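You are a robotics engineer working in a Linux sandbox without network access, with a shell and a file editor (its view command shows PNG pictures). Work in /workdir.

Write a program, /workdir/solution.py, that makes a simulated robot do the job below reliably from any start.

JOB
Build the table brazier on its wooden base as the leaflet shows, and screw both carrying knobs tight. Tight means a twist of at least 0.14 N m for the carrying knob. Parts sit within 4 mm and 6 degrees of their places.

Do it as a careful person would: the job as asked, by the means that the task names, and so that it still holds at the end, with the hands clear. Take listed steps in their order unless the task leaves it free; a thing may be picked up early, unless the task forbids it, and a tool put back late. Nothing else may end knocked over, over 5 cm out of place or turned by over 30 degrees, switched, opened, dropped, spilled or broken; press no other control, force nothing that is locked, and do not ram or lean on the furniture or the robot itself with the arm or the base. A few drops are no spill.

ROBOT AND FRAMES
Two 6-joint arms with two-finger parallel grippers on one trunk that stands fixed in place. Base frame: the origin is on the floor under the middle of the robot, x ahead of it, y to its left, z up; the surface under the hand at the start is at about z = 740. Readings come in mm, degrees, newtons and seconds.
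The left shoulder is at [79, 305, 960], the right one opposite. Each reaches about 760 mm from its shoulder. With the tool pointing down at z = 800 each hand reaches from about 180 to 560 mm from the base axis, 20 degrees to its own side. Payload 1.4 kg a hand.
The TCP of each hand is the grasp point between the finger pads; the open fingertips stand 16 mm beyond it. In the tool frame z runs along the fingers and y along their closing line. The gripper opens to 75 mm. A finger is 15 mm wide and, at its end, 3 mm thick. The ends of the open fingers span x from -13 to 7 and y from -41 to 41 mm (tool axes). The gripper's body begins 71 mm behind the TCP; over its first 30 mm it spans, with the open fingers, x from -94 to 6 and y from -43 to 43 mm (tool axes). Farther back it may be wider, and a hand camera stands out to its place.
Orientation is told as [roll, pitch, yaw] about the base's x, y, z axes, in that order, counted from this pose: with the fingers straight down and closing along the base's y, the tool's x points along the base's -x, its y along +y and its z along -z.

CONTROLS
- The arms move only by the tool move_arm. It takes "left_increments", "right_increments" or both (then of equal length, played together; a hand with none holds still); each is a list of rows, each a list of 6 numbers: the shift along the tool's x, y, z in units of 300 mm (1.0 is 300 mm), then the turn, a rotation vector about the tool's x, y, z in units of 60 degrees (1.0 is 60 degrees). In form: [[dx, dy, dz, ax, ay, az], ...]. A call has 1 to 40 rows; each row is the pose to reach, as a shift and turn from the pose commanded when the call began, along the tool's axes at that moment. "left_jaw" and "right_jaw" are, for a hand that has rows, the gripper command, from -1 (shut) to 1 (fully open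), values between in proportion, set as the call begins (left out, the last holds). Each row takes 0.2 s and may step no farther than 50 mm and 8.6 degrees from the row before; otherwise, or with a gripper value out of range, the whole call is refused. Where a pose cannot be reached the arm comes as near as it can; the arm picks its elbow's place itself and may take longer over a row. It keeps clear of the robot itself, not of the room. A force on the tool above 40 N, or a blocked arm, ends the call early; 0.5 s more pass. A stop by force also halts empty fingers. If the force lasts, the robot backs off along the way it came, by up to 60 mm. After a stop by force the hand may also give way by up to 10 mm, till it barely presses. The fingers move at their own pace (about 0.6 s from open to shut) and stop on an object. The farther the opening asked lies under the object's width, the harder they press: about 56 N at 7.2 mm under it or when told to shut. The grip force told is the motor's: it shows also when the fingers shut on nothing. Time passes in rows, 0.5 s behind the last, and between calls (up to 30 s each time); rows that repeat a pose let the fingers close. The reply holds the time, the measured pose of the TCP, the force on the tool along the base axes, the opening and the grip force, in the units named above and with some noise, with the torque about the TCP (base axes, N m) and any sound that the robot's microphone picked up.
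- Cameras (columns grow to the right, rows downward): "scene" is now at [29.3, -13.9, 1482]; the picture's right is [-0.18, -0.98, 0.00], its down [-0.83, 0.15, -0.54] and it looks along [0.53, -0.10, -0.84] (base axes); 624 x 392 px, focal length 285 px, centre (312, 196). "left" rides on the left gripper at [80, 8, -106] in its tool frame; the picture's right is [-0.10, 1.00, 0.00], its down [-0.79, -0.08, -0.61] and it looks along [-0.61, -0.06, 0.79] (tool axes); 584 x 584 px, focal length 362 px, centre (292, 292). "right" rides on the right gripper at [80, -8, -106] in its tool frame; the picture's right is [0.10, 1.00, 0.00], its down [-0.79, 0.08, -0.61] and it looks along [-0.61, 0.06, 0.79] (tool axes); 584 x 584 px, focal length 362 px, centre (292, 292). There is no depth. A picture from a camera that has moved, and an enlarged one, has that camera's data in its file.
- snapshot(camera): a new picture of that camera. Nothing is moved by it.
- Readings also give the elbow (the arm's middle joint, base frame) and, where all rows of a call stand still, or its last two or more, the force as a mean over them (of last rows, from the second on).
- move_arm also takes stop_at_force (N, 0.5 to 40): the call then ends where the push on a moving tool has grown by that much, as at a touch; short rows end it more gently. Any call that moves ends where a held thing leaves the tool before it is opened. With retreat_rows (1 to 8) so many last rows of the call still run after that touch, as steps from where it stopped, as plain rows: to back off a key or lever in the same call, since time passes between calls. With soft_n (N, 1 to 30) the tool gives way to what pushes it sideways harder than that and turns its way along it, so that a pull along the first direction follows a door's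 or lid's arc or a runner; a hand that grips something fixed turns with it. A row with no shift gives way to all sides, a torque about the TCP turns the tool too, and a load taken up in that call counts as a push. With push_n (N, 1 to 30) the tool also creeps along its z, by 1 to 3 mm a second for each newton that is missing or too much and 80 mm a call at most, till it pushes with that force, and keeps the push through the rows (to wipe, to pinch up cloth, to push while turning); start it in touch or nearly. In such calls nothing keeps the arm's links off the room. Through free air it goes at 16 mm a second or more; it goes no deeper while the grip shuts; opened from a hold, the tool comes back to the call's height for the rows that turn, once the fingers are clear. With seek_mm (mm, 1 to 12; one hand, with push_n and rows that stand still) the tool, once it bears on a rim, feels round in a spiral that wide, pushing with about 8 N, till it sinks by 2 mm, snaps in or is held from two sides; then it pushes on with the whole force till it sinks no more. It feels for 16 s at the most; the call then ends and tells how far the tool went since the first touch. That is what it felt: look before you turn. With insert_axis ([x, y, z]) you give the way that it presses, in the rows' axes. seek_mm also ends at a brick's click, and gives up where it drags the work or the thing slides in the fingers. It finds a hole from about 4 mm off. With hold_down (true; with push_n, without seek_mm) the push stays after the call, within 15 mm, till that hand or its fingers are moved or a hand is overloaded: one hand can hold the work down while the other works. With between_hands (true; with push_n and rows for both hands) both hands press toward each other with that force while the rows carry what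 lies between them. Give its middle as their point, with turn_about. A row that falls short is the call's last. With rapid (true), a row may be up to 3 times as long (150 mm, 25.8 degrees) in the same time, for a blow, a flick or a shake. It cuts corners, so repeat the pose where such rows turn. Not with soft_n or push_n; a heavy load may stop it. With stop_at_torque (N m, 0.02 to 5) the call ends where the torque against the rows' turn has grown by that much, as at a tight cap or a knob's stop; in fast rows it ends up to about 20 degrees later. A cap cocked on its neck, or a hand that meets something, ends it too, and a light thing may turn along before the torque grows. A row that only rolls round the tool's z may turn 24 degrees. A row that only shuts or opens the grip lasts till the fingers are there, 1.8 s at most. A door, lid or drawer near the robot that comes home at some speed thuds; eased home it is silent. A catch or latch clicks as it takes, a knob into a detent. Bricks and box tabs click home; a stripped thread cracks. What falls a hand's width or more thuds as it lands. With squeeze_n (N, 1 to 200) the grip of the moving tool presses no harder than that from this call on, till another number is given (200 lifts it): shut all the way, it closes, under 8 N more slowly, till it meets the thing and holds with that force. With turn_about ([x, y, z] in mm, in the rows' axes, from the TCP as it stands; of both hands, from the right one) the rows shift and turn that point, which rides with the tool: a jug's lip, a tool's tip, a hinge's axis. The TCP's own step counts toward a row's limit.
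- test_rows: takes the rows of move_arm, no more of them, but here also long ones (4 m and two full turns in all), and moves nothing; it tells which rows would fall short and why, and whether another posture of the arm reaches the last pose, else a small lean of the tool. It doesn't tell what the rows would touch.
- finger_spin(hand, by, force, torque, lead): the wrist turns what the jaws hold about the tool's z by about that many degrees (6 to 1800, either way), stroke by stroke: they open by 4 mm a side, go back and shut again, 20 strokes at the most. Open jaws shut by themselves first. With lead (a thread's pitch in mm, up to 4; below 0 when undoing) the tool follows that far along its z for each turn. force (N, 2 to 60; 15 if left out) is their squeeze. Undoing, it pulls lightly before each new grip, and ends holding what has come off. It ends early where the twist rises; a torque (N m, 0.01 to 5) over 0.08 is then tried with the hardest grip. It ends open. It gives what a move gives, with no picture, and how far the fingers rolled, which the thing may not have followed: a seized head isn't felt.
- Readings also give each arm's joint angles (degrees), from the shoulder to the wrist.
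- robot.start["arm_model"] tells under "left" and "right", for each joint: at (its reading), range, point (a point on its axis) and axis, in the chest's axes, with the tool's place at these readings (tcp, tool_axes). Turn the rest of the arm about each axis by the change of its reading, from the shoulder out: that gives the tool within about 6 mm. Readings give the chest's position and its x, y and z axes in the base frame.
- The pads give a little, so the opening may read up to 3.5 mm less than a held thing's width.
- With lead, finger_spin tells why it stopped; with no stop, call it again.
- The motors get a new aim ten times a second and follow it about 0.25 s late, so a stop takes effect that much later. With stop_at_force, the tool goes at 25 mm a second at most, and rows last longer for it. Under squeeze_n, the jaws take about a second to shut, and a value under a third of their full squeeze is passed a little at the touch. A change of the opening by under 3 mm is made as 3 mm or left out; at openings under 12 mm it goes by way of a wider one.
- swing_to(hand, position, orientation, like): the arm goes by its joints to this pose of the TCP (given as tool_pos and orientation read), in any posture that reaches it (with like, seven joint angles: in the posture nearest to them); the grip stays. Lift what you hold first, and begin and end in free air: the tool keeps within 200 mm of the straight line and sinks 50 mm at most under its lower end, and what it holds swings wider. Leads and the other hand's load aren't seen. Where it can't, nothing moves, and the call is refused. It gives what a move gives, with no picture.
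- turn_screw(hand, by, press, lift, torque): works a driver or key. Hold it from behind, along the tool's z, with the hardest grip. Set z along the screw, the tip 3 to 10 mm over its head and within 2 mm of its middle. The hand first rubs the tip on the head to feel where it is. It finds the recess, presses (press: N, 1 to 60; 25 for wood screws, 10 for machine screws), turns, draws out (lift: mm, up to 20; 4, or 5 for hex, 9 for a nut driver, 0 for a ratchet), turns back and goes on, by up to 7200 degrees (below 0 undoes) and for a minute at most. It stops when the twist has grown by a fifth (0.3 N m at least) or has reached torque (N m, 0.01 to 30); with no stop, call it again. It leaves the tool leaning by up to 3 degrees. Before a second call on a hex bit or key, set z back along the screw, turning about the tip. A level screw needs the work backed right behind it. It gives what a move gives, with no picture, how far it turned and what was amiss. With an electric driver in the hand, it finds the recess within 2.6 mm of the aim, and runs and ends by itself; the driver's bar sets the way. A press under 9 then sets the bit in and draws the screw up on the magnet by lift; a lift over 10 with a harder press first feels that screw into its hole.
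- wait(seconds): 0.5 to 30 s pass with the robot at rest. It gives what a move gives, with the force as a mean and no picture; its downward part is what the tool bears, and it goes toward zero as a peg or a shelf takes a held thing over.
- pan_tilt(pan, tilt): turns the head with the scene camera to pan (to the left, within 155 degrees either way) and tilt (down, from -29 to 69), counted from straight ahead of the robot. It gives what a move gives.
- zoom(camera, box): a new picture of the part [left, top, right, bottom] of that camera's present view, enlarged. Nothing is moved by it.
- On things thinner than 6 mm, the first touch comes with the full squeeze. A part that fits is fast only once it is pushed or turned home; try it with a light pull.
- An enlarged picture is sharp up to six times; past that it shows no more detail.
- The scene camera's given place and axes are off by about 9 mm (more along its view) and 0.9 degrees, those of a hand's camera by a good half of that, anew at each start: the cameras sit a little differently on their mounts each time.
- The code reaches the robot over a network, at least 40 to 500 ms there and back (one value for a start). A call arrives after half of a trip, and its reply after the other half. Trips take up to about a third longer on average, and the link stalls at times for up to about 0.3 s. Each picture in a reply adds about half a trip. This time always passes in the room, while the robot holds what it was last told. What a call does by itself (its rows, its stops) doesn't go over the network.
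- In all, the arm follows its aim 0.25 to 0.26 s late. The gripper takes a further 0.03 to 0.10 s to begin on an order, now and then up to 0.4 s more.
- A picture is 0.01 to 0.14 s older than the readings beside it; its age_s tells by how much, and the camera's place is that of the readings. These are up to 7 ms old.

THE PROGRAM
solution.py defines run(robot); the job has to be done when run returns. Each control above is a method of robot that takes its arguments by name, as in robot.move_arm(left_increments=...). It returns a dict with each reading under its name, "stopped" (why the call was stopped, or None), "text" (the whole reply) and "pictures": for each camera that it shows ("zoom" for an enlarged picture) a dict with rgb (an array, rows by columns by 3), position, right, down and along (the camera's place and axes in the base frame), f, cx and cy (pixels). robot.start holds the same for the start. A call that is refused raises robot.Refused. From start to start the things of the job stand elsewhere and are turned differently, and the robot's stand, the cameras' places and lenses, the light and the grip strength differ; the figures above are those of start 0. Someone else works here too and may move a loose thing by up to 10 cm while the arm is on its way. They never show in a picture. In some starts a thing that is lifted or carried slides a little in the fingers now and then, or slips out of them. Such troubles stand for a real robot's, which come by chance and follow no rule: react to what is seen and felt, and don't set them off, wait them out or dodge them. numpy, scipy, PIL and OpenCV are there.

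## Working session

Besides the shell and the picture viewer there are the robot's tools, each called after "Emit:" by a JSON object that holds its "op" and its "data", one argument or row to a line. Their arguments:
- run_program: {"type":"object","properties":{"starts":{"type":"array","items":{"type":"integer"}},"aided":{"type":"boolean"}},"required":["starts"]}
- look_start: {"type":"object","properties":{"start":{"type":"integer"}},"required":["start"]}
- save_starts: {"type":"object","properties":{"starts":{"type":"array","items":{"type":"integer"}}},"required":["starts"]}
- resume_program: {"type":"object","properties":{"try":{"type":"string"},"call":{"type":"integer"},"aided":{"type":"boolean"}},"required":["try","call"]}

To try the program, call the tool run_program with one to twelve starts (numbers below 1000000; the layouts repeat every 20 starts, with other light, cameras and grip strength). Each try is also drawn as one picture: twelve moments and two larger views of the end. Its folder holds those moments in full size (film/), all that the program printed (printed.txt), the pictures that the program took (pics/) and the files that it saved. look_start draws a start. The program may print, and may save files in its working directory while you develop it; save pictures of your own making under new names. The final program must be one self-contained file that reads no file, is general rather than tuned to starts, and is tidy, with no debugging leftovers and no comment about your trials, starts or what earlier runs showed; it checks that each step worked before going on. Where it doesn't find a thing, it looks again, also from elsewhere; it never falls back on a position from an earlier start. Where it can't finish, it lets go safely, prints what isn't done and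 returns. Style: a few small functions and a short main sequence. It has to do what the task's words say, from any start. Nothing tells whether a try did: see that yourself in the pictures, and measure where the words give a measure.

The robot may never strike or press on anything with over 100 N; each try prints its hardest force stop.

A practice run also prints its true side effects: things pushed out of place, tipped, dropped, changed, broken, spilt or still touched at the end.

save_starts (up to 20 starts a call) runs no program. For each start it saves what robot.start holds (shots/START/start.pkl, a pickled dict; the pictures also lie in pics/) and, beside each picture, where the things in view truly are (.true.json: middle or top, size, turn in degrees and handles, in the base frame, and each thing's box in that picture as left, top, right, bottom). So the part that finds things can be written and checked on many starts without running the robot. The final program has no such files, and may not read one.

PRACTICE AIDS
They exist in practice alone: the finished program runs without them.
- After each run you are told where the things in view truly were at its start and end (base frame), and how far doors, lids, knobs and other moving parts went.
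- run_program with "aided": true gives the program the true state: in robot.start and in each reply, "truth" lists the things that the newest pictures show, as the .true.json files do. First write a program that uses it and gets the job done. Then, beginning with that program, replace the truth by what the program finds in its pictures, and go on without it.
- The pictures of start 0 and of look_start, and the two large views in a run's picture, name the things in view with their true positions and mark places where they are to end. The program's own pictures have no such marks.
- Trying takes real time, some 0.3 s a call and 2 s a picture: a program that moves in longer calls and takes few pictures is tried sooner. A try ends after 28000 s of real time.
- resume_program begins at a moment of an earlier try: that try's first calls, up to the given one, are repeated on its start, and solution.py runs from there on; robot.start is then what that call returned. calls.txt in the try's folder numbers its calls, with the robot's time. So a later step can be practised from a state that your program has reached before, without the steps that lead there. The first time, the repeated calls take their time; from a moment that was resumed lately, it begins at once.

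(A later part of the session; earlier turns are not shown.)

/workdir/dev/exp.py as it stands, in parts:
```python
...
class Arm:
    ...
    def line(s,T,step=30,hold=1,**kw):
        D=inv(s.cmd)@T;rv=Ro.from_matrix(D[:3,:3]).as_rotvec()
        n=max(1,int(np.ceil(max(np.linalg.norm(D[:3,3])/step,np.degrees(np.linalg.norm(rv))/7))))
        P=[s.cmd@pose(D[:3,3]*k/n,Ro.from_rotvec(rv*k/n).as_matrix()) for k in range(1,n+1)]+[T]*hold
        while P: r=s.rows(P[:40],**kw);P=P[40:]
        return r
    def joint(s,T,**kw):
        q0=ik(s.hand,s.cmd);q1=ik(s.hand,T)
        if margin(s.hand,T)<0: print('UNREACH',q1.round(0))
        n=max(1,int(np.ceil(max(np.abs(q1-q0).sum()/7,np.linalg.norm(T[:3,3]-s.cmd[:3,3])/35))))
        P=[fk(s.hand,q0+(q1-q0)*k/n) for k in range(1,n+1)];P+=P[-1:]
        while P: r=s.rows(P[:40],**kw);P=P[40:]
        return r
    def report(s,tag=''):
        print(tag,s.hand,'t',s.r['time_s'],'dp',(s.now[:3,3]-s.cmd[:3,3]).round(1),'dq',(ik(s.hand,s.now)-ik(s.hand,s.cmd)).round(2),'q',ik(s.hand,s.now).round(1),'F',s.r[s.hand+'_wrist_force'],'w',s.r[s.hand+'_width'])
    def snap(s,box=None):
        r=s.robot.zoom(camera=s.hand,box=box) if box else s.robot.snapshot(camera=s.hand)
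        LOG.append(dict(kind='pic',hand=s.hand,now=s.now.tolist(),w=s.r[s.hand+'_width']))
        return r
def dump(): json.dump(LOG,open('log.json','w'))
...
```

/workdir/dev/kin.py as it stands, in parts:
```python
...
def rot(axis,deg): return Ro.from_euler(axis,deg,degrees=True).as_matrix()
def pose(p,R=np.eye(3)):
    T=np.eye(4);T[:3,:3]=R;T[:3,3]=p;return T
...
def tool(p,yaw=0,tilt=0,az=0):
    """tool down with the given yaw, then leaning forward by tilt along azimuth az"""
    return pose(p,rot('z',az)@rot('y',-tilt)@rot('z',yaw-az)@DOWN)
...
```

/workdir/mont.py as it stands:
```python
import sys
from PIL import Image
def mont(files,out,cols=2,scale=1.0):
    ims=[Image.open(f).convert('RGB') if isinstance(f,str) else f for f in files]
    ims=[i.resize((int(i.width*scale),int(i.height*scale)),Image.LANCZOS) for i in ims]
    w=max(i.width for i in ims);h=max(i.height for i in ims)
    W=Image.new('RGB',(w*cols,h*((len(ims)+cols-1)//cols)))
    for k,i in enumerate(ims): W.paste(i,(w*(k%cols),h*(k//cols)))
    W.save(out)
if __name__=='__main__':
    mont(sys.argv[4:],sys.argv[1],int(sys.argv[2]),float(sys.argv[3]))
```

```bash
cd /workdir; ls runs/004_start8 runs/004_start8/pics | grep -v json | tr '\n' ' '; head -12 runs/004_start8/printed.txt; P=runs/004_start8/pics; python3 mont.py tmp/a.png 3 1 $P/00[3-9]_right.png $P/01[0-2]_right.png $P/01[46]_right.png
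```

```text
runs/004_start8: calls.txt film film.png pics printed.txt solution.py  runs/004_start8/pics: 000_left.png 000_right.png 000_scene.png 005_scene.png 006_zoom.png 009_right.png 011_right.png 013_right.png 016_right.png 018_right.png 021_right.png 023_right.png 026_right.png 028_right.png 031_right.png 035_right.png 037_right.png 040_right.png 042_right.png 045_left.png 047_left.png 049_left.png 052_left.png 054_left.png 057_left.png 059_left.png 062_left.png 064_left.png 068_left.png 070_left.png 073_left.png 075_left.png  right t 14.1 dp [-0.  -1.2  1.4] dq [-0.13 -0.47  0.48 -0.24 -0.01 -0.23] q [23.5 49.4 38.4 92.  -0.  23.4] F [-14.1, -6.9, -4.2] w 75.1
 right t 15.7 dp [-2.4  1.9  2.2] dq [ 0.29 -0.45  0.35  0.18 -0.04  0.39] q [23.  56.1 37.2 86.8 -0.  23.1] F [-1.1, -0.5, 0.8] w 75.1
 right t 18.7 dp [-0.8 -0.8 -3.6] dq [-0.08  0.7  -0.45  0.43  0.    0.54] q [31.1 51.9 45.4 73.3  0.2 -8.3] F [4.2, 2.1, 0.0] w 75.1
 right t 22.8 dp [0.4 1.6 1.3] dq [ 0.16 -0.07 -0.17 -0.07  0.06  0.16] q [ 29.2  60.9  28.3  90.5   0.1 -60.8] F [-3.9, -2.0, -0.6] w 75.1
 right t 25.4 dp [-1.2 -2.  -4.4] dq [-0.1   0.46  0.04  0.3  -0.01 -0.36] q [ 32.8  53.8  41.3  70.8   1.1 -57.6] F [0.6, 0.9, -0.4] w 75.1
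 right t 30.1 dp [ 1.1 -0.5 -3.5] dq [-0.06  0.68 -0.43  0.13  0.13 -0.2 ] q [35.6 42.6 51.2 71.6 -0.7 35.5] F [2.7, 1.8, 0.8] w 75.1
 right t 32.1 dp [-0.8  1.8  1. ] dq [ 0.11 -0.25  0.23 -0.18 -0.35  0.21] q [30.2 52.8 48.2 78.8 -0.3 30.3] F [-13.2, -6.7, -0.5] w 75.1
 right t 37.7 dp [-0.9  0.3 -2.2] dq [ 0.09  0.52 -0.16  0.23  0.16  0.09] q [-10.1  30.6  80.2  69.8   0.2 -25.1] F [7.2, -0.2, -1.2] w 75.1
 right t 41.5 dp [-1.  -1.  -1.9] dq [-0.14  0.49 -0.27  0.27  0.07  0.36] q [ -9.   26.5  88.8  65.2   0.1 -98.5] F [4.0, -0.6, -0.6] w 75.1
 right t 43.9 dp [ 0.3 -0.7  1.3] dq [-0.04 -0.39  0.37 -0.4   0.14  0.06] q [  1.8  35.5  73.9  70.2   0.1 -98.1] F [0.0, -0.2, 0.5] w 75.1
 right t 51.8 dp [ 2.2 -2.1 -0.6] dq [ 0.1   0.31 -0.26 -0.4   0.08 -0.6 ] q [-40.    7.3  89.9  82.4   0.1 -20.7] F [3.1, -0.9, 0.6] w 75.1
 right t 53.8 dp [ 1.2 -1.3 -0.7] dq [ 0.04  0.26 -0.15 -0.24  0.06 -0.36] q [-40.1   7.3  90.   82.5   0.1 -20.5] F [-0.3, 0.5, -2.1] w 49.9
```

View /workdir/tmp/a.png

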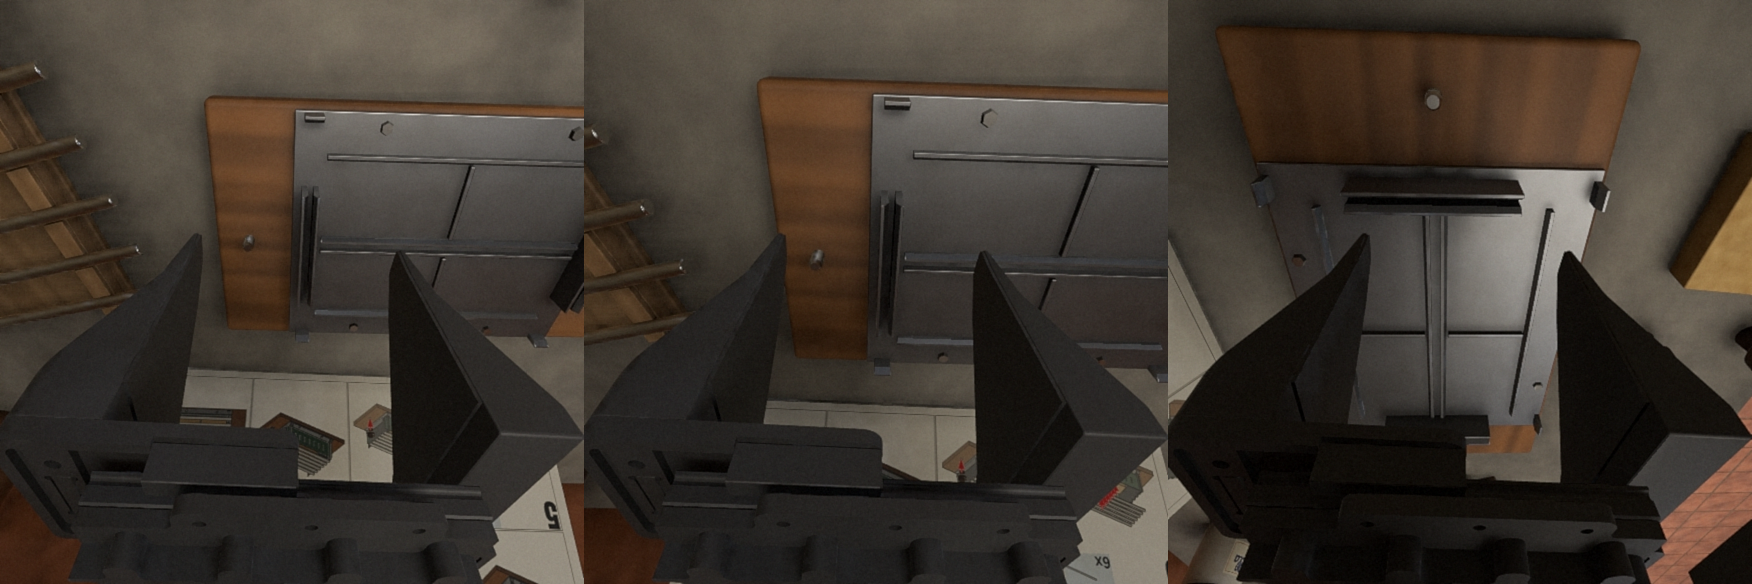

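```bash
cd /workdir; P=runs/004_start8/pics; python3 mont.py tmp/a.png 3 1 $P/0{13,18,23,26,28,31}_right.png $P/0{57,59,62}_left.png;  python3 mont.py tmp/b.png 4 0.8 $P/0{35,37,40,42}_right.png $P/0{68,70,73,75}_left.png
```

```text
(no output)
```

View /workdir/tmp/a.png

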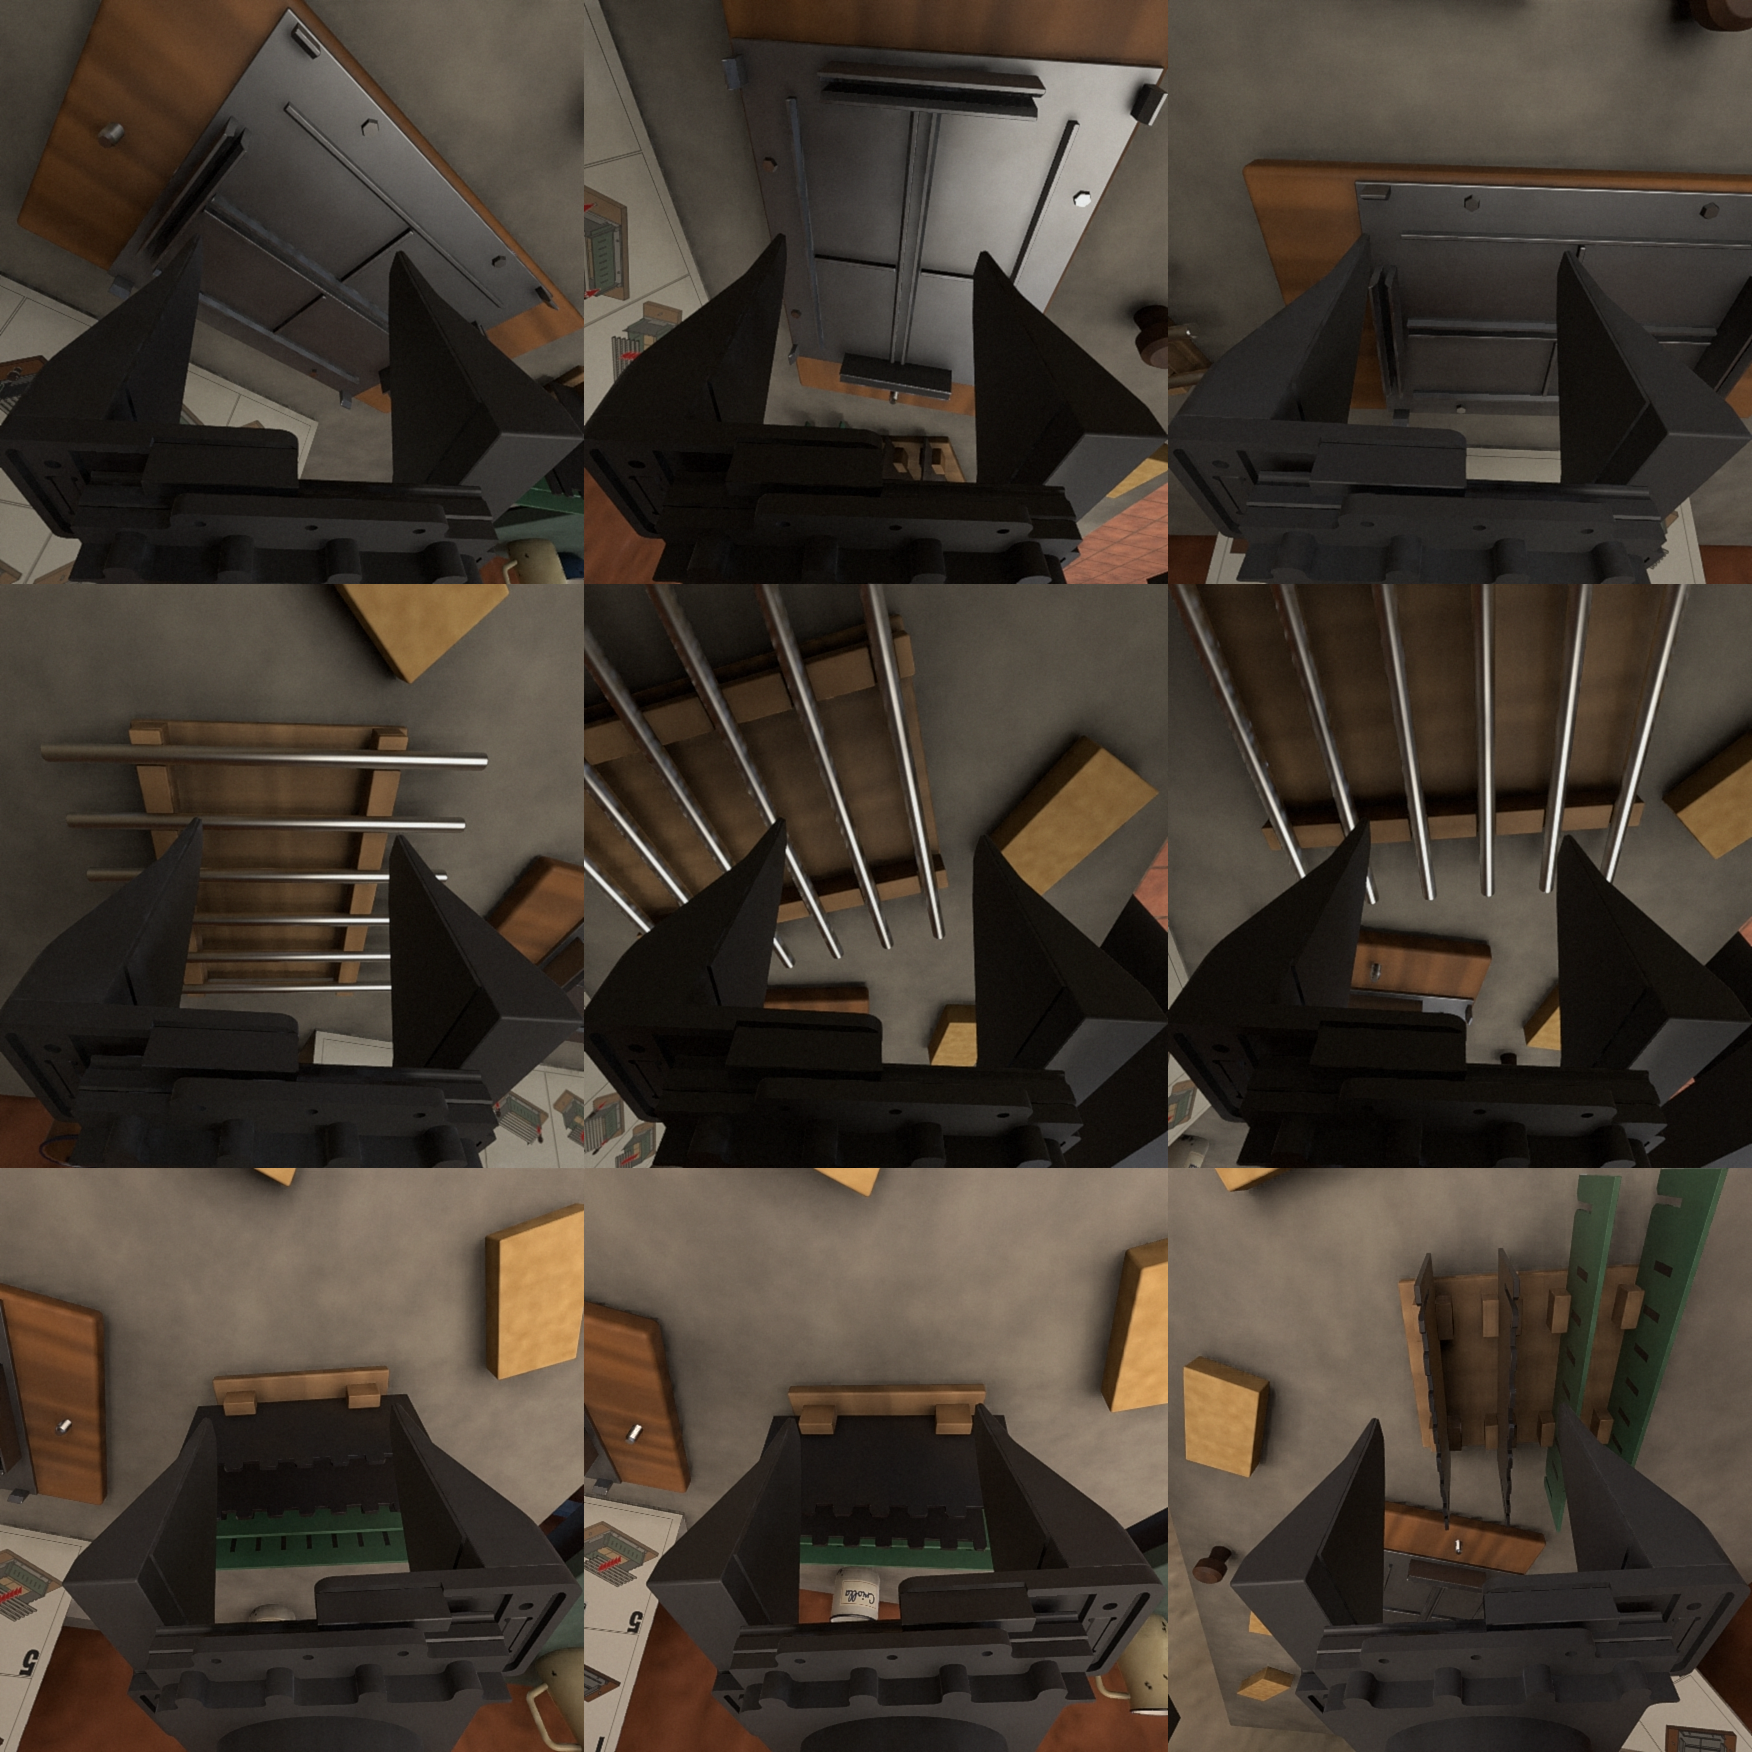

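View /workdir/tmp/b.png

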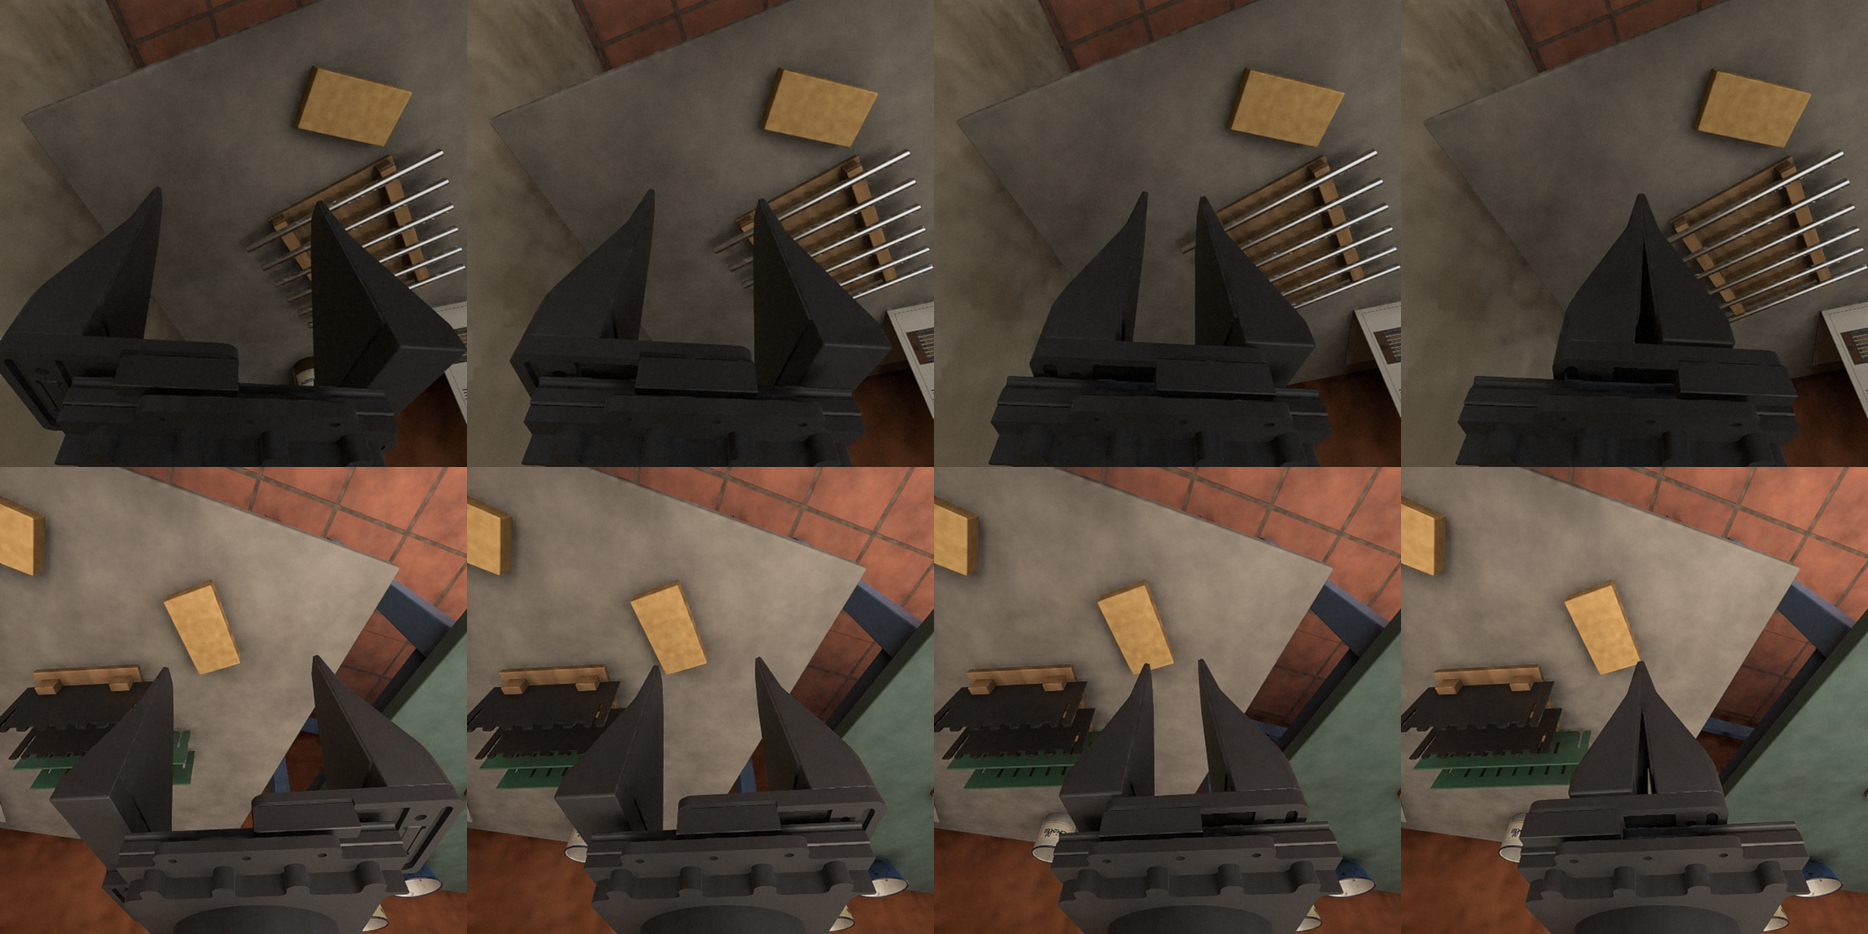

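```bash
cd /workdir/dev; cat > e2.py <<'E'
def tr(r,n):
    print([(t['centre'],t['yaw'],t['tilt']) for t in r['truth'] if t['name']==n])
def run(robot):
    L=Arm(robot,'left');R=Arm(robot,'right')
    L.joint(tool([250,480,950],20));R.joint(tool([250,-480,950],-20))
    robot.pan_tilt(pan=0,tilt=56)
    R.joint(tool([500,-200,860],0),jaw=0)
    R.line(tool([500,-200,770],0));R.report();R.snap()
    for y in (-185,-175,-165,-155,-145):
        r=R.line(tool([500,y,770],0),step=5,hold=3);R.report(str(y));tr(r,'brazier base')
    tr(robot.snapshot(camera='scene'),'brazier base')
    R.line(tool([500,-200,860],0))
    # bar rack: push the first bar toward the robot
    R.joint(tool([413,-384,860],105))
    R.line(tool([413,-384,778],105));R.report();R.snap()
    for d in (10,20,30,40):
        r=R.line(tool([413-d*.966,-384-d*.26,778],105),step=5,hold=3);R.report(str(d));tr(r,'grill bar')
    tr(robot.snapshot(camera='scene'),'grill bar')
    R.line(tool([390,-384,900],105))
    L.joint(tool([410,319,900],-70),jaw=0)
    L.line(tool([410,319,785],-70));L.report();L.snap()
    for d in (15,25,35,45,55):
        r=L.line(tool([410+d*.94,319+d*.34,785],-70),step=5,hold=3);L.report(str(d));tr(r,'notched end plate');tr(r,'side plate')
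    L.line(tool([410,319,785],-70));L.line(tool([410,319,900],-70))
    tr(robot.snapshot(camera='scene'),'side plate')
    dump()
E
cat kin.py exp.py e2.py > ../solution.py
```

```text
(no output)
```

Emit:
{"op": "run_program", "data": {
  "starts": [8],
  "aided": true
}}

```text
start 8: the program ran to its end; ended at 63 s after 33 calls; force stops 0; side effects: none; picture: runs/005_start8/film.png
truly, at the start (base frame, mm): brazier base middle [512.0, 0.0, 763.0], turned -90.0 degrees; firebrick middle [322.0, 460.0, 751.0], turned -144.0 degrees; firebrick middle [278.0, 237.0, 751.0], turned -97.0 degrees; firebrick middle [293.0, -358.0, 751.0], turned -120.0 degrees; firebrick middle [312.0, -83.0, 751.0], turned 84.0 degrees; notched end plate middle [443.0, 331.0, 792.0], turned -70.0 degrees; side plate middle [529.0, 363.0, 781.0], turned -70.0 degrees; notched end plate middle [486.0, 347.0, 792.0], turned -70.0 degrees; side plate middle [572.0, 379.0, 781.0], turned -70.0 degrees; grill bar middle [394.0, -389.0, 767.0], turned -75.0 degrees; grill bar middle [433.0, -379.0, 767.0], turned -75.0 degrees; grill bar middle [471.0, -368.0, 767.0], turned -75.0 degrees; grill bar middle [510.0, -358.0, 767.0], turned -75.0 degrees; grill bar middle [549.0, -348.0, 767.0], turned -75.0 degrees; grill bar middle [587.0, -338.0, 767.0], turned -75.0 degrees; carrying knob middle [249.0, 27.0, 758.0], turned 130.0 degrees
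truly, at the end (base frame, mm): brazier base middle [512.0, 0.0, 763.0], turned -90.0 degrees; firebrick middle [322.0, 460.0, 751.0], turned -144.0 degrees; firebrick middle [278.0, 237.0, 751.0], turned -97.0 degrees; firebrick middle [293.0, -358.0, 751.0], turned -120.0 degrees; firebrick middle [312.0, -83.0, 751.0], turned 84.0 degrees; notched end plate middle [446.0, 332.0, 792.0], turned -69.0 degrees; side plate middle [530.0, 364.0, 781.0], turned -69.0 degrees; notched end plate middle [487.0, 347.0, 792.0], turned -69.0 degrees; side plate middle [573.0, 380.0, 781.0], turned -69.0 degrees; grill bar middle [392.0, -390.0, 770.0], turned -78.0 degrees; grill bar middle [432.0, -379.0, 767.0], turned -75.0 degrees; grill bar middle [471.0, -369.0, 767.0], turned -75.0 degrees; grill bar middle [510.0, -358.0, 767.0], turned -75.0 degrees; grill bar middle [548.0, -348.0, 767.0], turned -75.0 degrees; grill bar middle [587.0, -338.0, 767.0], turned -75.0 degrees; carrying knob middle [249.0, 27.0, 758.0], turned 130.0 degrees
0.72 -2.78 -0.82 -0.6 ] q [  -8.4   26.5  107.7   42.3   -0.8 -114.6] F [4.2, 1.5, -0.6] w 0.0
[([394.0, -390.0, 767.0], -75.0, 39), ([433.0, -379.0, 767.0], -75.0, 9), ([471.0, -369.0, 767.0], -75.0, 9), ([510.0, -358.0, 767.0], -75.0, 9), ([549.0, -348.0, 767.0], -75.0, 9), ([587.0, -338.0, 767.0], -75.0, 9)]
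40 right t 42.8 dp [26.5  5.5  4.4] dq [ 0.93 -0.04 -0.77 -4.4  -1.37 -0.65] q [  -8.8   25.   110.    39.8   -1.4 -115.4] F [5.5, 2.1, -0.7] w 0.0
[([394.0, -391.0, 767.0], -75.0, 48), ([432.0, -379.0, 767.0], -75.0, 9), ([471.0, -369.0, 767.0], -75.0, 9), ([510.0, -358.0, 767.0], -75.0, 9), ([549.0, -348.0, 767.0], -75.0, 9), ([587.0, -338.0, 767.0], -75.0, 9)]
[([394.0, -391.0, 767.0], -75.0, 48), ([432.0, -379.0, 767.0], -75.0, 9), ([471.0, -369.0, 767.0], -75.0, 9), ([510.0, -358.0, 767.0], -75.0, 9), ([549.0, -348.0, 767.0], -75.0, 9), ([587.0, -338.0, 767.0], -75.0, 9)]
 left t 50.8 dp [-0.2 -0.1  2. ] dq [ 0.08 -0.54  0.29 -0.05  0.2  -0.02] q [-3.4 33.1 94.4 52.2  0.2 66.5] F [0.7, -0.1, 1.3] w 0.0
15 left t 52.9 dp [-0.1 -1.5  1.2] dq [-0.14 -0.59  0.62 -0.55  0.22 -0.04] q [-2.7 35.5 90.5 53.5  0.2 67.4] F [-2.7, -0.3, 0.6] w 0.0
[([444.0, 331.0, 792.0], -70.0, 2), ([486.0, 347.0, 792.0], -70.0, 0)]
[([529.0, 363.0, 781.0], -70.0, 0), ([572.0, 379.0, 781.0], -70.0, 0)]
25 left t 54.5 dp [-7.1 -3.   2.6] dq [-0.41 -0.79  0.73  1.15  0.23  0.09] q [-2.5 36.9 87.7 56.5  0.2 68. ] F [-4.4, -0.9, 2.8] w 0.0
[([445.0, 332.0, 792.0], -70.0, 4), ([486.0, 347.0, 792.0], -70.0, 0)]
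[([529.0, 363.0, 781.0], -70.0, 0), ([572.0, 379.0, 781.0], -70.0, 0)]
35 left t 56.3 dp [-17.5  -5.3   4.3] dq [-0.73 -0.94  0.84  3.7   0.42  0.45] q [-2.2 38.4 84.8 60.3  0.4 68.9] F [-5.6, -2.5, 3.0] w 0.0
[([445.0, 332.0, 792.0], -70.0, 4), ([486.0, 347.0, 792.0], -70.0, 0)]
[([529.0, 363.0, 781.0], -70.0, 0), ([572.0, 379.0, 781.0], -70.0, 0)]
45 left t 57.9 dp [-27.9  -8.4   5.5] dq [-0.99 -1.04  1.01  6.07  0.96  0.7 ] q [-2.  40.  81.9 64.1  1.  69.7] F [-7.6, -2.7, 4.5] w 0.0
[([445.0, 332.0, 792.0], -70.0, 4), ([486.0, 347.0, 792.0], -70.0, 0)]
[([529.0, 363.0, 781.0], -70.0, 0), ([573.0, 379.0, 781.0], -70.0, 0)]
55 left t 59.5 dp [-36.7 -11.8   6.3] dq [-1.18 -1.2   1.38  7.82  1.68  0.96] q [-1.7 41.6 79.1 67.3  1.7 70.5] F [-8.4, -3.4, 6.0] w 0.0
[([446.0, 332.0, 792.0], -69.0, 4), ([487.0, 347.0, 792.0], -69.0, 0)]
[([530.0, 364.0, 781.0], -69.0, 0), ([573.0, 380.0, 781.0], -69.0, 0)]
[([530.0, 364.0, 781.0], -69.0, 0), ([573.0, 380.0, 781.0], -69.0, 0)]
```

```bash
cd /workdir; cut -c1-260 runs/005*/printed.txt; ls runs/005*
```

```text
 right t 14.7 dp [ 1.3 -0.9  3.9] dq [-0.14 -0.56  0.1   0.05 -0.02 -0.14] q [11.5 61.4 45.1 73.  -0.  11.5] F [-3.3, -0.9, 2.0] w 0.0
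-185 right t 16.8 dp [ 1.5 -1.2  2.4] dq [-0.19 -0.56  0.44 -0.41 -0.08 -0.29] q [13.2 62.4 43.6 73.5 -0.1 13.1] F [-3.9, -1.0, 0.4] w 0.0
[([512.0, 0.0, 763.0], -90.0, 0)]
-175 right t 18.4 dp [ 1.1 -0.7  1.9] dq [-0.13 -0.48  0.43 -0.38 -0.1  -0.23] q [14.3 63.2 42.1 74.3 -0.1 14.2] F [-4.1, -2.0, 0.1] w 0.0
[([512.0, 0.0, 763.0], -90.0, 0)]
-165 right t 20.1 dp [ 1.8 -7.5  1.9] dq [-0.71 -0.34  0.19  0.09  0.53 -0.61] q [14.9 64.2 40.2 75.6  0.5 15. ] F [-3.9, -2.8, 1.0] w 0.0
[([512.0, 0.0, 763.0], -90.0, 0)]
-155 right t 21.7 dp [  1.9 -16.2   2.1] dq [-1.18 -0.72  0.9   0.07  2.01 -0.97] q [15.5 64.7 39.1 76.4  2.  15.7] F [-4.2, -4.7, -0.4] w 0.0
[([512.0, 0.0, 763.0], -90.0, 0)]
-145 right t 23.3 dp [  2.2 -24.8   2. ] dq [-1.62 -0.56  0.71  0.77  3.48 -1.49] q [16.1 65.9 36.8 78.2  3.5 16.3] F [-3.3, -6.4, 1.2] w 0.0
[([512.0, 0.0, 763.0], -90.0, 0)]
[([512.0, 0.0, 763.0], -90.0, 0)]
 right t 35.2 dp [0.4 0.5 1.9] dq [ 0.19 -0.39  0.17 -0.07  0.2   0.19] q [  -6.7   30.6  100.9   48.2    0.2 -111.7] F [2.8, 0.3, 0.4] w 0.0
10 right t 37.3 dp [ 1.8  0.9 -1.4] dq [ 0.25  0.36 -0.14 -0.39  0.15  0.05] q [  -7.3   29.8  103.2   46.8    0.1 -112.5] F [2.9, 0.6, 0.1] w 0.0
[([394.0, -389.0, 767.0], -75.0, 11), ([433.0, -379.0, 767.0], -75.0, 9), ([471.0, -369.0, 767.0], -75.0, 9), ([510.0, -358.0, 767.0], -75.0, 9), ([549.0, -348.0, 767.0], -75.0, 9), ([587.0, -338.0, 767.0], -75.0, 9)]
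20 right t 39.1 dp [10.2  1.9  0.5] dq [ 0.45  0.25 -0.39 -1.75 -0.17 -0.25] q [  -7.8   28.2  105.5   44.4   -0.2 -113.5] F [3.7, 0.9, -0.4] w 0.0
[([394.0, -390.0, 767.0], -75.0, 22), ([433.0, -379.0, 767.0], -75.0, 9), ([471.0, -369.0, 767.0], -75.0, 9), ([510.0, -358.0, 767.0], -75.0, 9), ([549.0, -348.0, 767.0], -75.0, 9), ([587.0, -338.0, 767.0], -75.0, 9)]
30 right t 40.9 dp [18.4  3.4  3.1] dq [ 0.59  0.03 -0.72 -2.78 -0.82 -0.6 ] q [  -8.4   26.5  107.7   42.3   -0.8 -114.6] F [4.2, 1.5, -0.6] w 0.0
[([394.0, -390.0, 767.0], -75.0, 39), ([433.0, -379.0, 767.0], -75.0, 9), ([471.0, -369.0, 767.0], -75.0, 9), ([510.0, -358.0, 767.0], -75.0, 9), ([549.0, -348.0, 767.0], -75.0, 9), ([587.0, -338.0, 767.0], -75.0, 9)]
40 right t 42.8 dp [26.5  5.5  4.4] dq [ 0.93 -0.04 -0.77 -4.4  -1.37 -0.65] q [  -8.8   25.   110.    39.8   -1.4 -115.4] F [5.5, 2.1, -0.7] w 0.0
[([394.0, -391.0, 767.0], -75.0, 48), ([432.0, -379.0, 767.0], -75.0, 9), ([471.0, -369.0, 767.0], -75.0, 9), ([510.0, -358.0, 767.0], -75.0, 9), ([549.0, -348.0, 767.0], -75.0, 9), ([587.0, -338.0, 767.0], -75.0, 9)]
[([394.0, -391.0, 767.0], -75.0, 48), ([432.0, -379.0, 767.0], -75.0, 9), ([471.0, -369.0, 767.0], -75.0, 9), ([510.0, -358.0, 767.0], -75.0, 9), ([549.0, -348.0, 767.0], -75.0, 9), ([587.0, -338.0, 767.0], -75.0, 9)]
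 left t 50.8 dp [-0.2 -0.1  2. ] dq [ 0.08 -0.54  0.29 -0.05  0.2  -0.02] q [-3.4 33.1 94.4 52.2  0.2 66.5] F [0.7, -0.1, 1.3] w 0.0
15 left t 52.9 dp [-0.1 -1.5  1.2] dq [-0.14 -0.59  0.62 -0.55  0.22 -0.04] q [-2.7 35.5 90.5 53.5  0.2 67.4] F [-2.7, -0.3, 0.6] w 0.0
[([444.0, 331.0, 792.0], -70.0, 2), ([486.0, 347.0, 792.0], -70.0, 0)]
[([529.0, 363.0, 781.0], -70.0, 0), ([572.0, 379.0, 781.0], -70.0, 0)]
25 left t 54.5 dp [-7.1 -3.   2.6] dq [-0.41 -0.79  0.73  1.15  0.23  0.09] q [-2.5 36.9 87.7 56.5  0.2 68. ] F [-4.4, -0.9, 2.8] w 0.0
[([445.0, 332.0, 792.0], -70.0, 4), ([486.0, 347.0, 792.0], -70.0, 0)]
[([529.0, 363.0, 781.0], -70.0, 0), ([572.0, 379.0, 781.0], -70.0, 0)]
35 left t 56.3 dp [-17.5  -5.3   4.3] dq [-0.73 -0.94  0.84  3.7   0.42  0.45] q [-2.2 38.4 84.8 60.3  0.4 68.9] F [-5.6, -2.5, 3.0] w 0.0
[([445.0, 332.0, 792.0], -70.0, 4), ([486.0, 347.0, 792.0], -70.0, 0)]
[([529.0, 363.0, 781.0], -70.0, 0), ([572.0, 379.0, 781.0], -70.0, 0)]
45 left t 57.9 dp [-27.9  -8.4   5.5] dq [-0.99 -1.04  1.01  6.07  0.96  0.7 ] q [-2.  40.  81.9 64.1  1.  69.7] F [-7.6, -2.7, 4.5] w 0.0
[([445.0, 332.0, 792.0], -70.0, 4), ([486.0, 347.0, 792.0], -70.0, 0)]
[([529.0, 363.0, 781.0], -70.0, 0), ([573.0, 379.0, 781.0], -70.0, 0)]
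55 left t 59.5 dp [-36.7 -11.8   6.3] dq [-1.18 -1.2   1.38  7.82  1.68  0.96] q [-1.7 41.6 79.1 67.3  1.7 70.5] F [-8.4, -3.4, 6.0] w 0.0
[([446.0, 332.0, 792.0], -69.0, 4), ([487.0, 347.0, 792.0], -69.0, 0)]
[([530.0, 364.0, 781.0], -69.0, 0), ([573.0, 380.0, 781.0], -69.0, 0)]
[([530.0, 364.0, 781.0], -69.0, 0), ([573.0, 380.0, 781.0], -69.0, 0)]
calls.txt
film
film.png
log.json
pics
printed.txt
solution.py
```

```bash
cd /workdir/dev; cat > e2.py <<'E'
def tr(r,n):
    print([(t['centre'],t['yaw'],t['tilt']) for t in r['truth'] if t['name']==n])
def run(robot):
    L=Arm(robot,'left');R=Arm(robot,'right')
    L.joint(tool([250,480,950],20));R.joint(tool([250,-480,950],-20))
    robot.pan_tilt(pan=0,tilt=56)
    R.joint(tool([480,-200,860],0),jaw=0)
    R.line(tool([480,-200,766],0));R.report();robot.snapshot(camera='scene')
    for y in range(-160,-10,15):
        r=R.line(tool([480,y,766],0),step=5,hold=3);R.report(str(y));tr(r,'brazier base')
    R.line(tool([480,-200,766],0))
    R.line(tool([480,-200,860],0))
    tr(robot.snapshot(camera='scene'),'brazier base')
    L.joint(tool([410,319,900],-70),jaw=0)
    L.line(tool([410,319,785],-70));L.report()
    for d in (55,70,85,100,115,130):
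        r=L.line(tool([410+d*.94,319+d*.34,785],-70),step=5,hold=3);L.report(str(d));tr(r,'side plate')
    L.line(tool([410,319,785],-70));L.line(tool([410,319,900],-70))
    dump()
E
cat kin.py exp.py e2.py > ../solution.py
```

```text
(no output)
```

Emit:
{"op": "run_program", "data": {
  "starts": [8],
  "aided": true
}}

```text
start 8: the program ran to its end; ended at 59 s after 29 calls; force stops 1, the hardest at 44 N; side effects: none; picture: runs/006_start8/film.png
truly, at the start (base frame, mm): brazier base middle [512.0, 0.0, 763.0], turned -90.0 degrees; firebrick middle [322.0, 460.0, 751.0], turned -144.0 degrees; firebrick middle [278.0, 237.0, 751.0], turned -97.0 degrees; firebrick middle [293.0, -358.0, 751.0], turned -120.0 degrees; firebrick middle [312.0, -83.0, 751.0], turned 84.0 degrees; notched end plate middle [443.0, 331.0, 792.0], turned -70.0 degrees; side plate middle [529.0, 363.0, 781.0], turned -70.0 degrees; notched end plate middle [486.0, 347.0, 792.0], turned -70.0 degrees; side plate middle [572.0, 379.0, 781.0], turned -70.0 degrees; grill bar middle [394.0, -389.0, 767.0], turned -75.0 degrees; grill bar middle [433.0, -379.0, 767.0], turned -75.0 degrees; grill bar middle [471.0, -368.0, 767.0], turned -75.0 degrees; grill bar middle [510.0, -358.0, 767.0], turned -75.0 degrees; grill bar middle [549.0, -348.0, 767.0], turned -75.0 degrees; grill bar middle [587.0, -338.0, 767.0], turned -75.0 degrees; carrying knob middle [249.0, 27.0, 758.0], turned 130.0 degrees
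truly, at the end (base frame, mm): brazier base middle [517.0, 16.0, 763.0], turned -90.0 degrees; firebrick middle [322.0, 460.0, 751.0], turned -144.0 degrees; firebrick middle [278.0, 237.0, 751.0], turned -97.0 degrees; firebrick middle [293.0, -358.0, 751.0], turned -120.0 degrees; firebrick middle [312.0, -83.0, 751.0], turned 84.0 degrees; notched end plate middle [517.0, 357.0, 792.0], turned -67.0 degrees; side plate middle [599.0, 392.0, 781.0], turned -67.0 degrees; notched end plate middle [557.0, 375.0, 792.0], turned -67.0 degrees; side plate middle [642.0, 410.0, 781.0], turned -67.0 degrees; grill bar middle [394.0, -389.0, 767.0], turned -75.0 degrees; grill bar middle [433.0, -379.0, 767.0], turned -75.0 degrees; grill bar middle [471.0, -368.0, 767.0], turned -75.0 degrees; grill bar middle [510.0, -358.0, 767.0], turned -75.0 degrees; grill bar middle [549.0, -348.0, 767.0], turned -75.0 degrees; grill bar middle [587.0, -338.0, 767.0], turned -75.0 degrees; carrying knob middle [249.0, 27.0, 758.0], turned 130.0 degrees
-13.0, 1.4] w 0.0
[([512.0, 0.0, 763.0], -90.0, 0)]
-85 right t 26.2 dp [  1.9 -79.5   2.4] dq [-4.49 -0.5   1.88  4.76 12.24 -3.89] q [20.4 67.5 36.  82.7 12.2 21. ] F [-2.8, -15.4, 0.1] w 0.0
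[([512.0, 0.0, 763.0], -90.0, 0)]
-70 right t 28.1 dp [ -0.4 -83.4   6.8] dq [-4.38 -0.61  1.52  6.77 13.09 -3.68] q [22.  70.  30.3 87.3 13.1 22.7] F [-2.5, -15.2, 3.7] w 0.0
[([512.0, 7.0, 763.0], -91.0, 0)]
-55 right t 29.9 dp [ -7.3 -45.1  11. ] dq [-2.23 -1.55  1.57  5.86  5.94 -1.91] q [25.6 72.5 23.5 89.9  5.9 25.9] F [-1.5, -6.1, 3.4] w 0.0
[([513.0, 12.0, 763.0], -91.0, 0)]
-40 right t 31.7 dp [ -6.5 -55.9  11.3] dq [-3.06 -2.35  3.42  5.9   6.5  -3.02] q [26.2 77.2 14.2 95.6  6.5 26.2] F [-2.7, -11.4, 5.2] w 0.0
[([513.0, 12.0, 763.0], -91.0, 0)]
STOP stopped in row 3 (right hand): the force on the tool passed its limit at 44 N (the readings are from after the stop); the commanded pose is now the measured one
-25 right t 32.9 dp [0. 0. 0.] dq [0. 0. 0. 0. 0. 0.] q [26.2 78.5 10.5 94.3  9.1 22.5] F [13.4, 4.9, -1.9] w 0.0
[([517.0, 16.0, 763.0], -90.0, 0)]
[([517.0, 16.0, 763.0], -90.0, 0)]
 left t 42.5 dp [-1.  1.  3.] dq [ 0.18 -0.67  0.28  0.26  0.05  0.08] q [-3.3 33.  94.4 52.5  0.1 66.6] F [0.2, -0.2, 1.0] w 0.0
55 left t 45.9 dp [-37.8 -10.6   7. ] dq [-1.12 -1.65  2.01  7.42  1.4   0.89] q [-1.6 41.2 79.7 66.9  1.4 70.4] F [-9.0, -2.8, 4.8] w 0.0
[([530.0, 363.0, 781.0], -69.0, 0), ([573.0, 379.0, 781.0], -69.0, 0)]
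70 left t 47.8 dp [-38.4 -11.8   8. ] dq [-0.89 -1.65  1.76  7.88  2.01  0.19] q [-0.7 44.  74.4 69.6  2.  70.4] F [-6.3, -2.3, 4.6] w 0.0
[([542.0, 369.0, 781.0], -68.0, 0), ([584.0, 386.0, 781.0], -68.0, 0)]
85 left t 49.6 dp [-33.4 -10.2   7.9] dq [-0.64 -1.67  1.67  6.79  1.78 -0.37] q [ 0.2 46.8 68.9 71.1  1.8 70.5] F [-7.8, -2.0, 4.2] w 0.0
[([559.0, 377.0, 781.0], -68.0, 0), ([601.0, 394.0, 781.0], -68.0, 0)]
100 left t 51.5 dp [-36.3 -10.7   9.2] dq [-0.68 -1.81  1.82  7.46  1.64 -0.53] q [ 0.8 49.8 63.2 74.5  1.6 70.9] F [-8.7, -2.1, 5.0] w 0.0
[([570.0, 382.0, 781.0], -67.0, 0), ([613.0, 399.0, 781.0], -67.0, 0)]
115 left t 53.3 dp [-34.4  -9.9   9.4] dq [-0.66 -1.64  1.54  7.3   1.22 -1.06] q [ 1.4 53.4 56.5 77.4  1.2 71. ] F [-9.4, -1.4, 5.9] w 0.0
[([585.0, 387.0, 781.0], -67.0, 0), ([628.0, 405.0, 781.0], -67.0, 0)]
130 left t 55.1 dp [-34.2 -10.   10.3] dq [-0.62 -1.79  1.67  7.23  1.16 -1.42] q [ 2.  57.  49.3 80.8  1.2 71.1] F [-7.3, -2.3, 3.8] w 0.0
[([599.0, 392.0, 781.0], -67.0, 0), ([642.0, 410.0, 781.0], -67.0, 0)]
```

```bash
cd /workdir; cut -c1-200 runs/006*/printed.txt | head -24
```

```text
 right t 14.1 dp [0.3 0.1 3.5] dq [-0.05 -0.53  0.14  0.15 -0.15 -0.05] q [12.1 56.6 55.6 67.6 -0.2 12.1] F [-0.1, -0.1, -0.7] w 0.0
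-160 right t 17.1 dp [  1.6 -12.4   1.6] dq [-0.99 -0.58  0.7  -0.03  1.43 -0.78] q [15.8 59.1 51.2 69.8  1.4 16. ] F [-3.3, -3.7, 0.8] w 0.0
[([512.0, 0.0, 763.0], -90.0, 0)]
-145 right t 18.9 dp [  1.8 -25.8   1.7] dq [-1.74 -0.49  0.65  0.95  3.63 -1.5 ] q [16.7 60.4 48.7 72.   3.6 17. ] F [-2.6, -5.4, 1.5] w 0.0
[([512.0, 0.0, 763.0], -90.0, 0)]
-130 right t 20.8 dp [  2.  -39.    1.6] dq [-2.37 -0.43  0.77  1.83  6.03 -2.07] q [17.8 61.9 46.1 74.2  6.  18.1] F [-3.4, -8.5, 0.2] w 0.0
[([512.0, 0.0, 763.0], -90.0, 0)]
-115 right t 22.6 dp [  2.  -52.5   2.1] dq [-3.12 -0.56  1.19  2.67  8.07 -2.72] q [18.6 63.4 43.3 76.6  8.1 19. ] F [-3.2, -11.2, 1.1] w 0.0
[([512.0, 0.0, 763.0], -90.0, 0)]
-100 right t 24.4 dp [  1.8 -66.1   2.1] dq [-3.79 -0.58  1.62  3.61 10.24 -3.36] q [19.5 65.2 40.1 79.4 10.2 20. ] F [-2.3, -13.0, 1.4] w 0.0
[([512.0, 0.0, 763.0], -90.0, 0)]
-85 right t 26.2 dp [  1.9 -79.5   2.4] dq [-4.49 -0.5   1.88  4.76 12.24 -3.89] q [20.4 67.5 36.  82.7 12.2 21. ] F [-2.8, -15.4, 0.1] w 0.0
[([512.0, 0.0, 763.0], -90.0, 0)]
-70 right t 28.1 dp [ -0.4 -83.4   6.8] dq [-4.38 -0.61  1.52  6.77 13.09 -3.68] q [22.  70.  30.3 87.3 13.1 22.7] F [-2.5, -15.2, 3.7] w 0.0
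[([512.0, 7.0, 763.0], -91.0, 0)]
-55 right t 29.9 dp [ -7.3 -45.1  11. ] dq [-2.23 -1.55  1.57  5.86  5.94 -1.91] q [25.6 72.5 23.5 89.9  5.9 25.9] F [-1.5, -6.1, 3.4] w 0.0
[([513.0, 12.0, 763.0], -91.0, 0)]
-40 right t 31.7 dp [ -6.5 -55.9  11.3] dq [-3.06 -2.35  3.42  5.9   6.5  -3.02] q [26.2 77.2 14.2 95.6  6.5 26.2] F [-2.7, -11.4, 5.2] w 0.0
[([513.0, 12.0, 763.0], -91.0, 0)]
STOP stopped in row 3 (right hand): the force on the tool passed its limit at 44 N (the readings are from after the stop); the commanded pose is now the measured one
-25 right t 32.9 dp [0. 0. 0.] dq [0. 0. 0. 0. 0. 0.] q [26.2 78.5 10.5 94.3  9.1 22.5] F [13.4, 4.9, -1.9] w 0.0
[([517.0, 16.0, 763.0], -90.0, 0)]
[([517.0, 16.0, 763.0], -90.0, 0)]
 left t 42.5 dp [-1.  1.  3.] dq [ 0.18 -0.67  0.28  0.26  0.05  0.08] q [-3.3 33.  94.4 52.5  0.1 66.6] F [0.2, -0.2, 1.0] w 0.0
```

```bash
cd /workdir/dev; cat > vis.py <<'E'
import json,cv2,numpy as np
from PIL import Image
from kin import *
def load(path):
    d=json.load(open(path[:-4]+'.json'));d['rgb']=np.array(Image.open(path).convert('RGB'));return d
def campose(d):
    R=np.array([d['right'],d['down'],d['along']]).T
    u,_,vt=np.linalg.svd(R);return pose(d['position'],u@vt)
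def proj(d,C,P):
    X=(np.asarray(P,float)-C[:3,3])@C[:3,:3];return X[...,:2]/X[...,2:]*d['f']+[d['cx']-.5,d['cy']-.5]
def rect(d,C,T,z,x0,x1,y0,y1,s=4,gain=1.6,grid=10):
    xs=np.arange(x0,x1,1/s);ys=np.arange(y0,y1,1/s)
    X,Y=np.meshgrid(xs,ys[::-1]);P=np.stack([X,Y,0*X+z],-1)@T[:3,:3].T+T[:3,3]
    uv=proj(d,C,P).astype(np.float32)
    im=cv2.remap(d['rgb'],uv[...,0],uv[...,1],cv2.INTER_CUBIC)
    im=(255*(np.clip(im/255*gain,0,1))**.8).astype(np.uint8)
    if grid:
      for x in range(int(np.ceil(x0/grid))*grid,int(x1),grid):
        for y in range(int(np.ceil(y0/grid))*grid,int(y1),grid):
            cv2.circle(im,(int((x-x0)*s),int((ys[-1]-y)*s)),1,(0,255,0),-1)
        if x%20==0: cv2.putText(im,str(x),(int((x-x0)*s)-10,12),0,.4,(255,255,0),1)
      for y in range(int(np.ceil(y0/grid))*grid,int(y1),grid):
        if y%20==0: cv2.putText(im,str(y),(0,int((ys[-1]-y)*s)+4),0,.4,(255,255,0),1)
    return im
E
python3 - <<'E'
from vis import *
from scipy.optimize import least_squares
d=load('../runs/003_start0/pics/006_zoom.png');C=campose(d)
T=pose([600,-98,740],rot('z',-90))
# wood top corners picked from the picture
uv=np.array([[44,153],[725,61],[830,358],[72,472]])/1.4
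for h in (16,18,20):
  P=np.array([[-175,96,h],[175,96,h],[175,-96,h],[-175,-96,h]])
  f=lambda x:(proj(d,C,P@T[:3,:3].T+T[:3,3]+x)-uv).ravel()
  r=least_squares(f,[0,0,0]);print(h,r.x,r.fun.round(1))
T[:3,3]+=r.x
Image.fromarray(rect(d,C,T,23,-185,185,-110,115,s=4.5,gain=2.2)).save('../tmp/a.png')
E
```

```text
16 [ 3.61470452  8.15711011 -0.05329964] [ 1.1 -0.3  0.7 -0.8 -1.  -0.2 -0.6  1.1]
18 [ 3.6147042   8.15711016 -2.05329884] [ 1.1 -0.3  0.7 -0.8 -1.  -0.2 -0.6  1.1]
20 [ 3.61470569  8.15711006 -4.05330163] [ 1.1 -0.3  0.7 -0.8 -1.  -0.2 -0.6  1.1]
```

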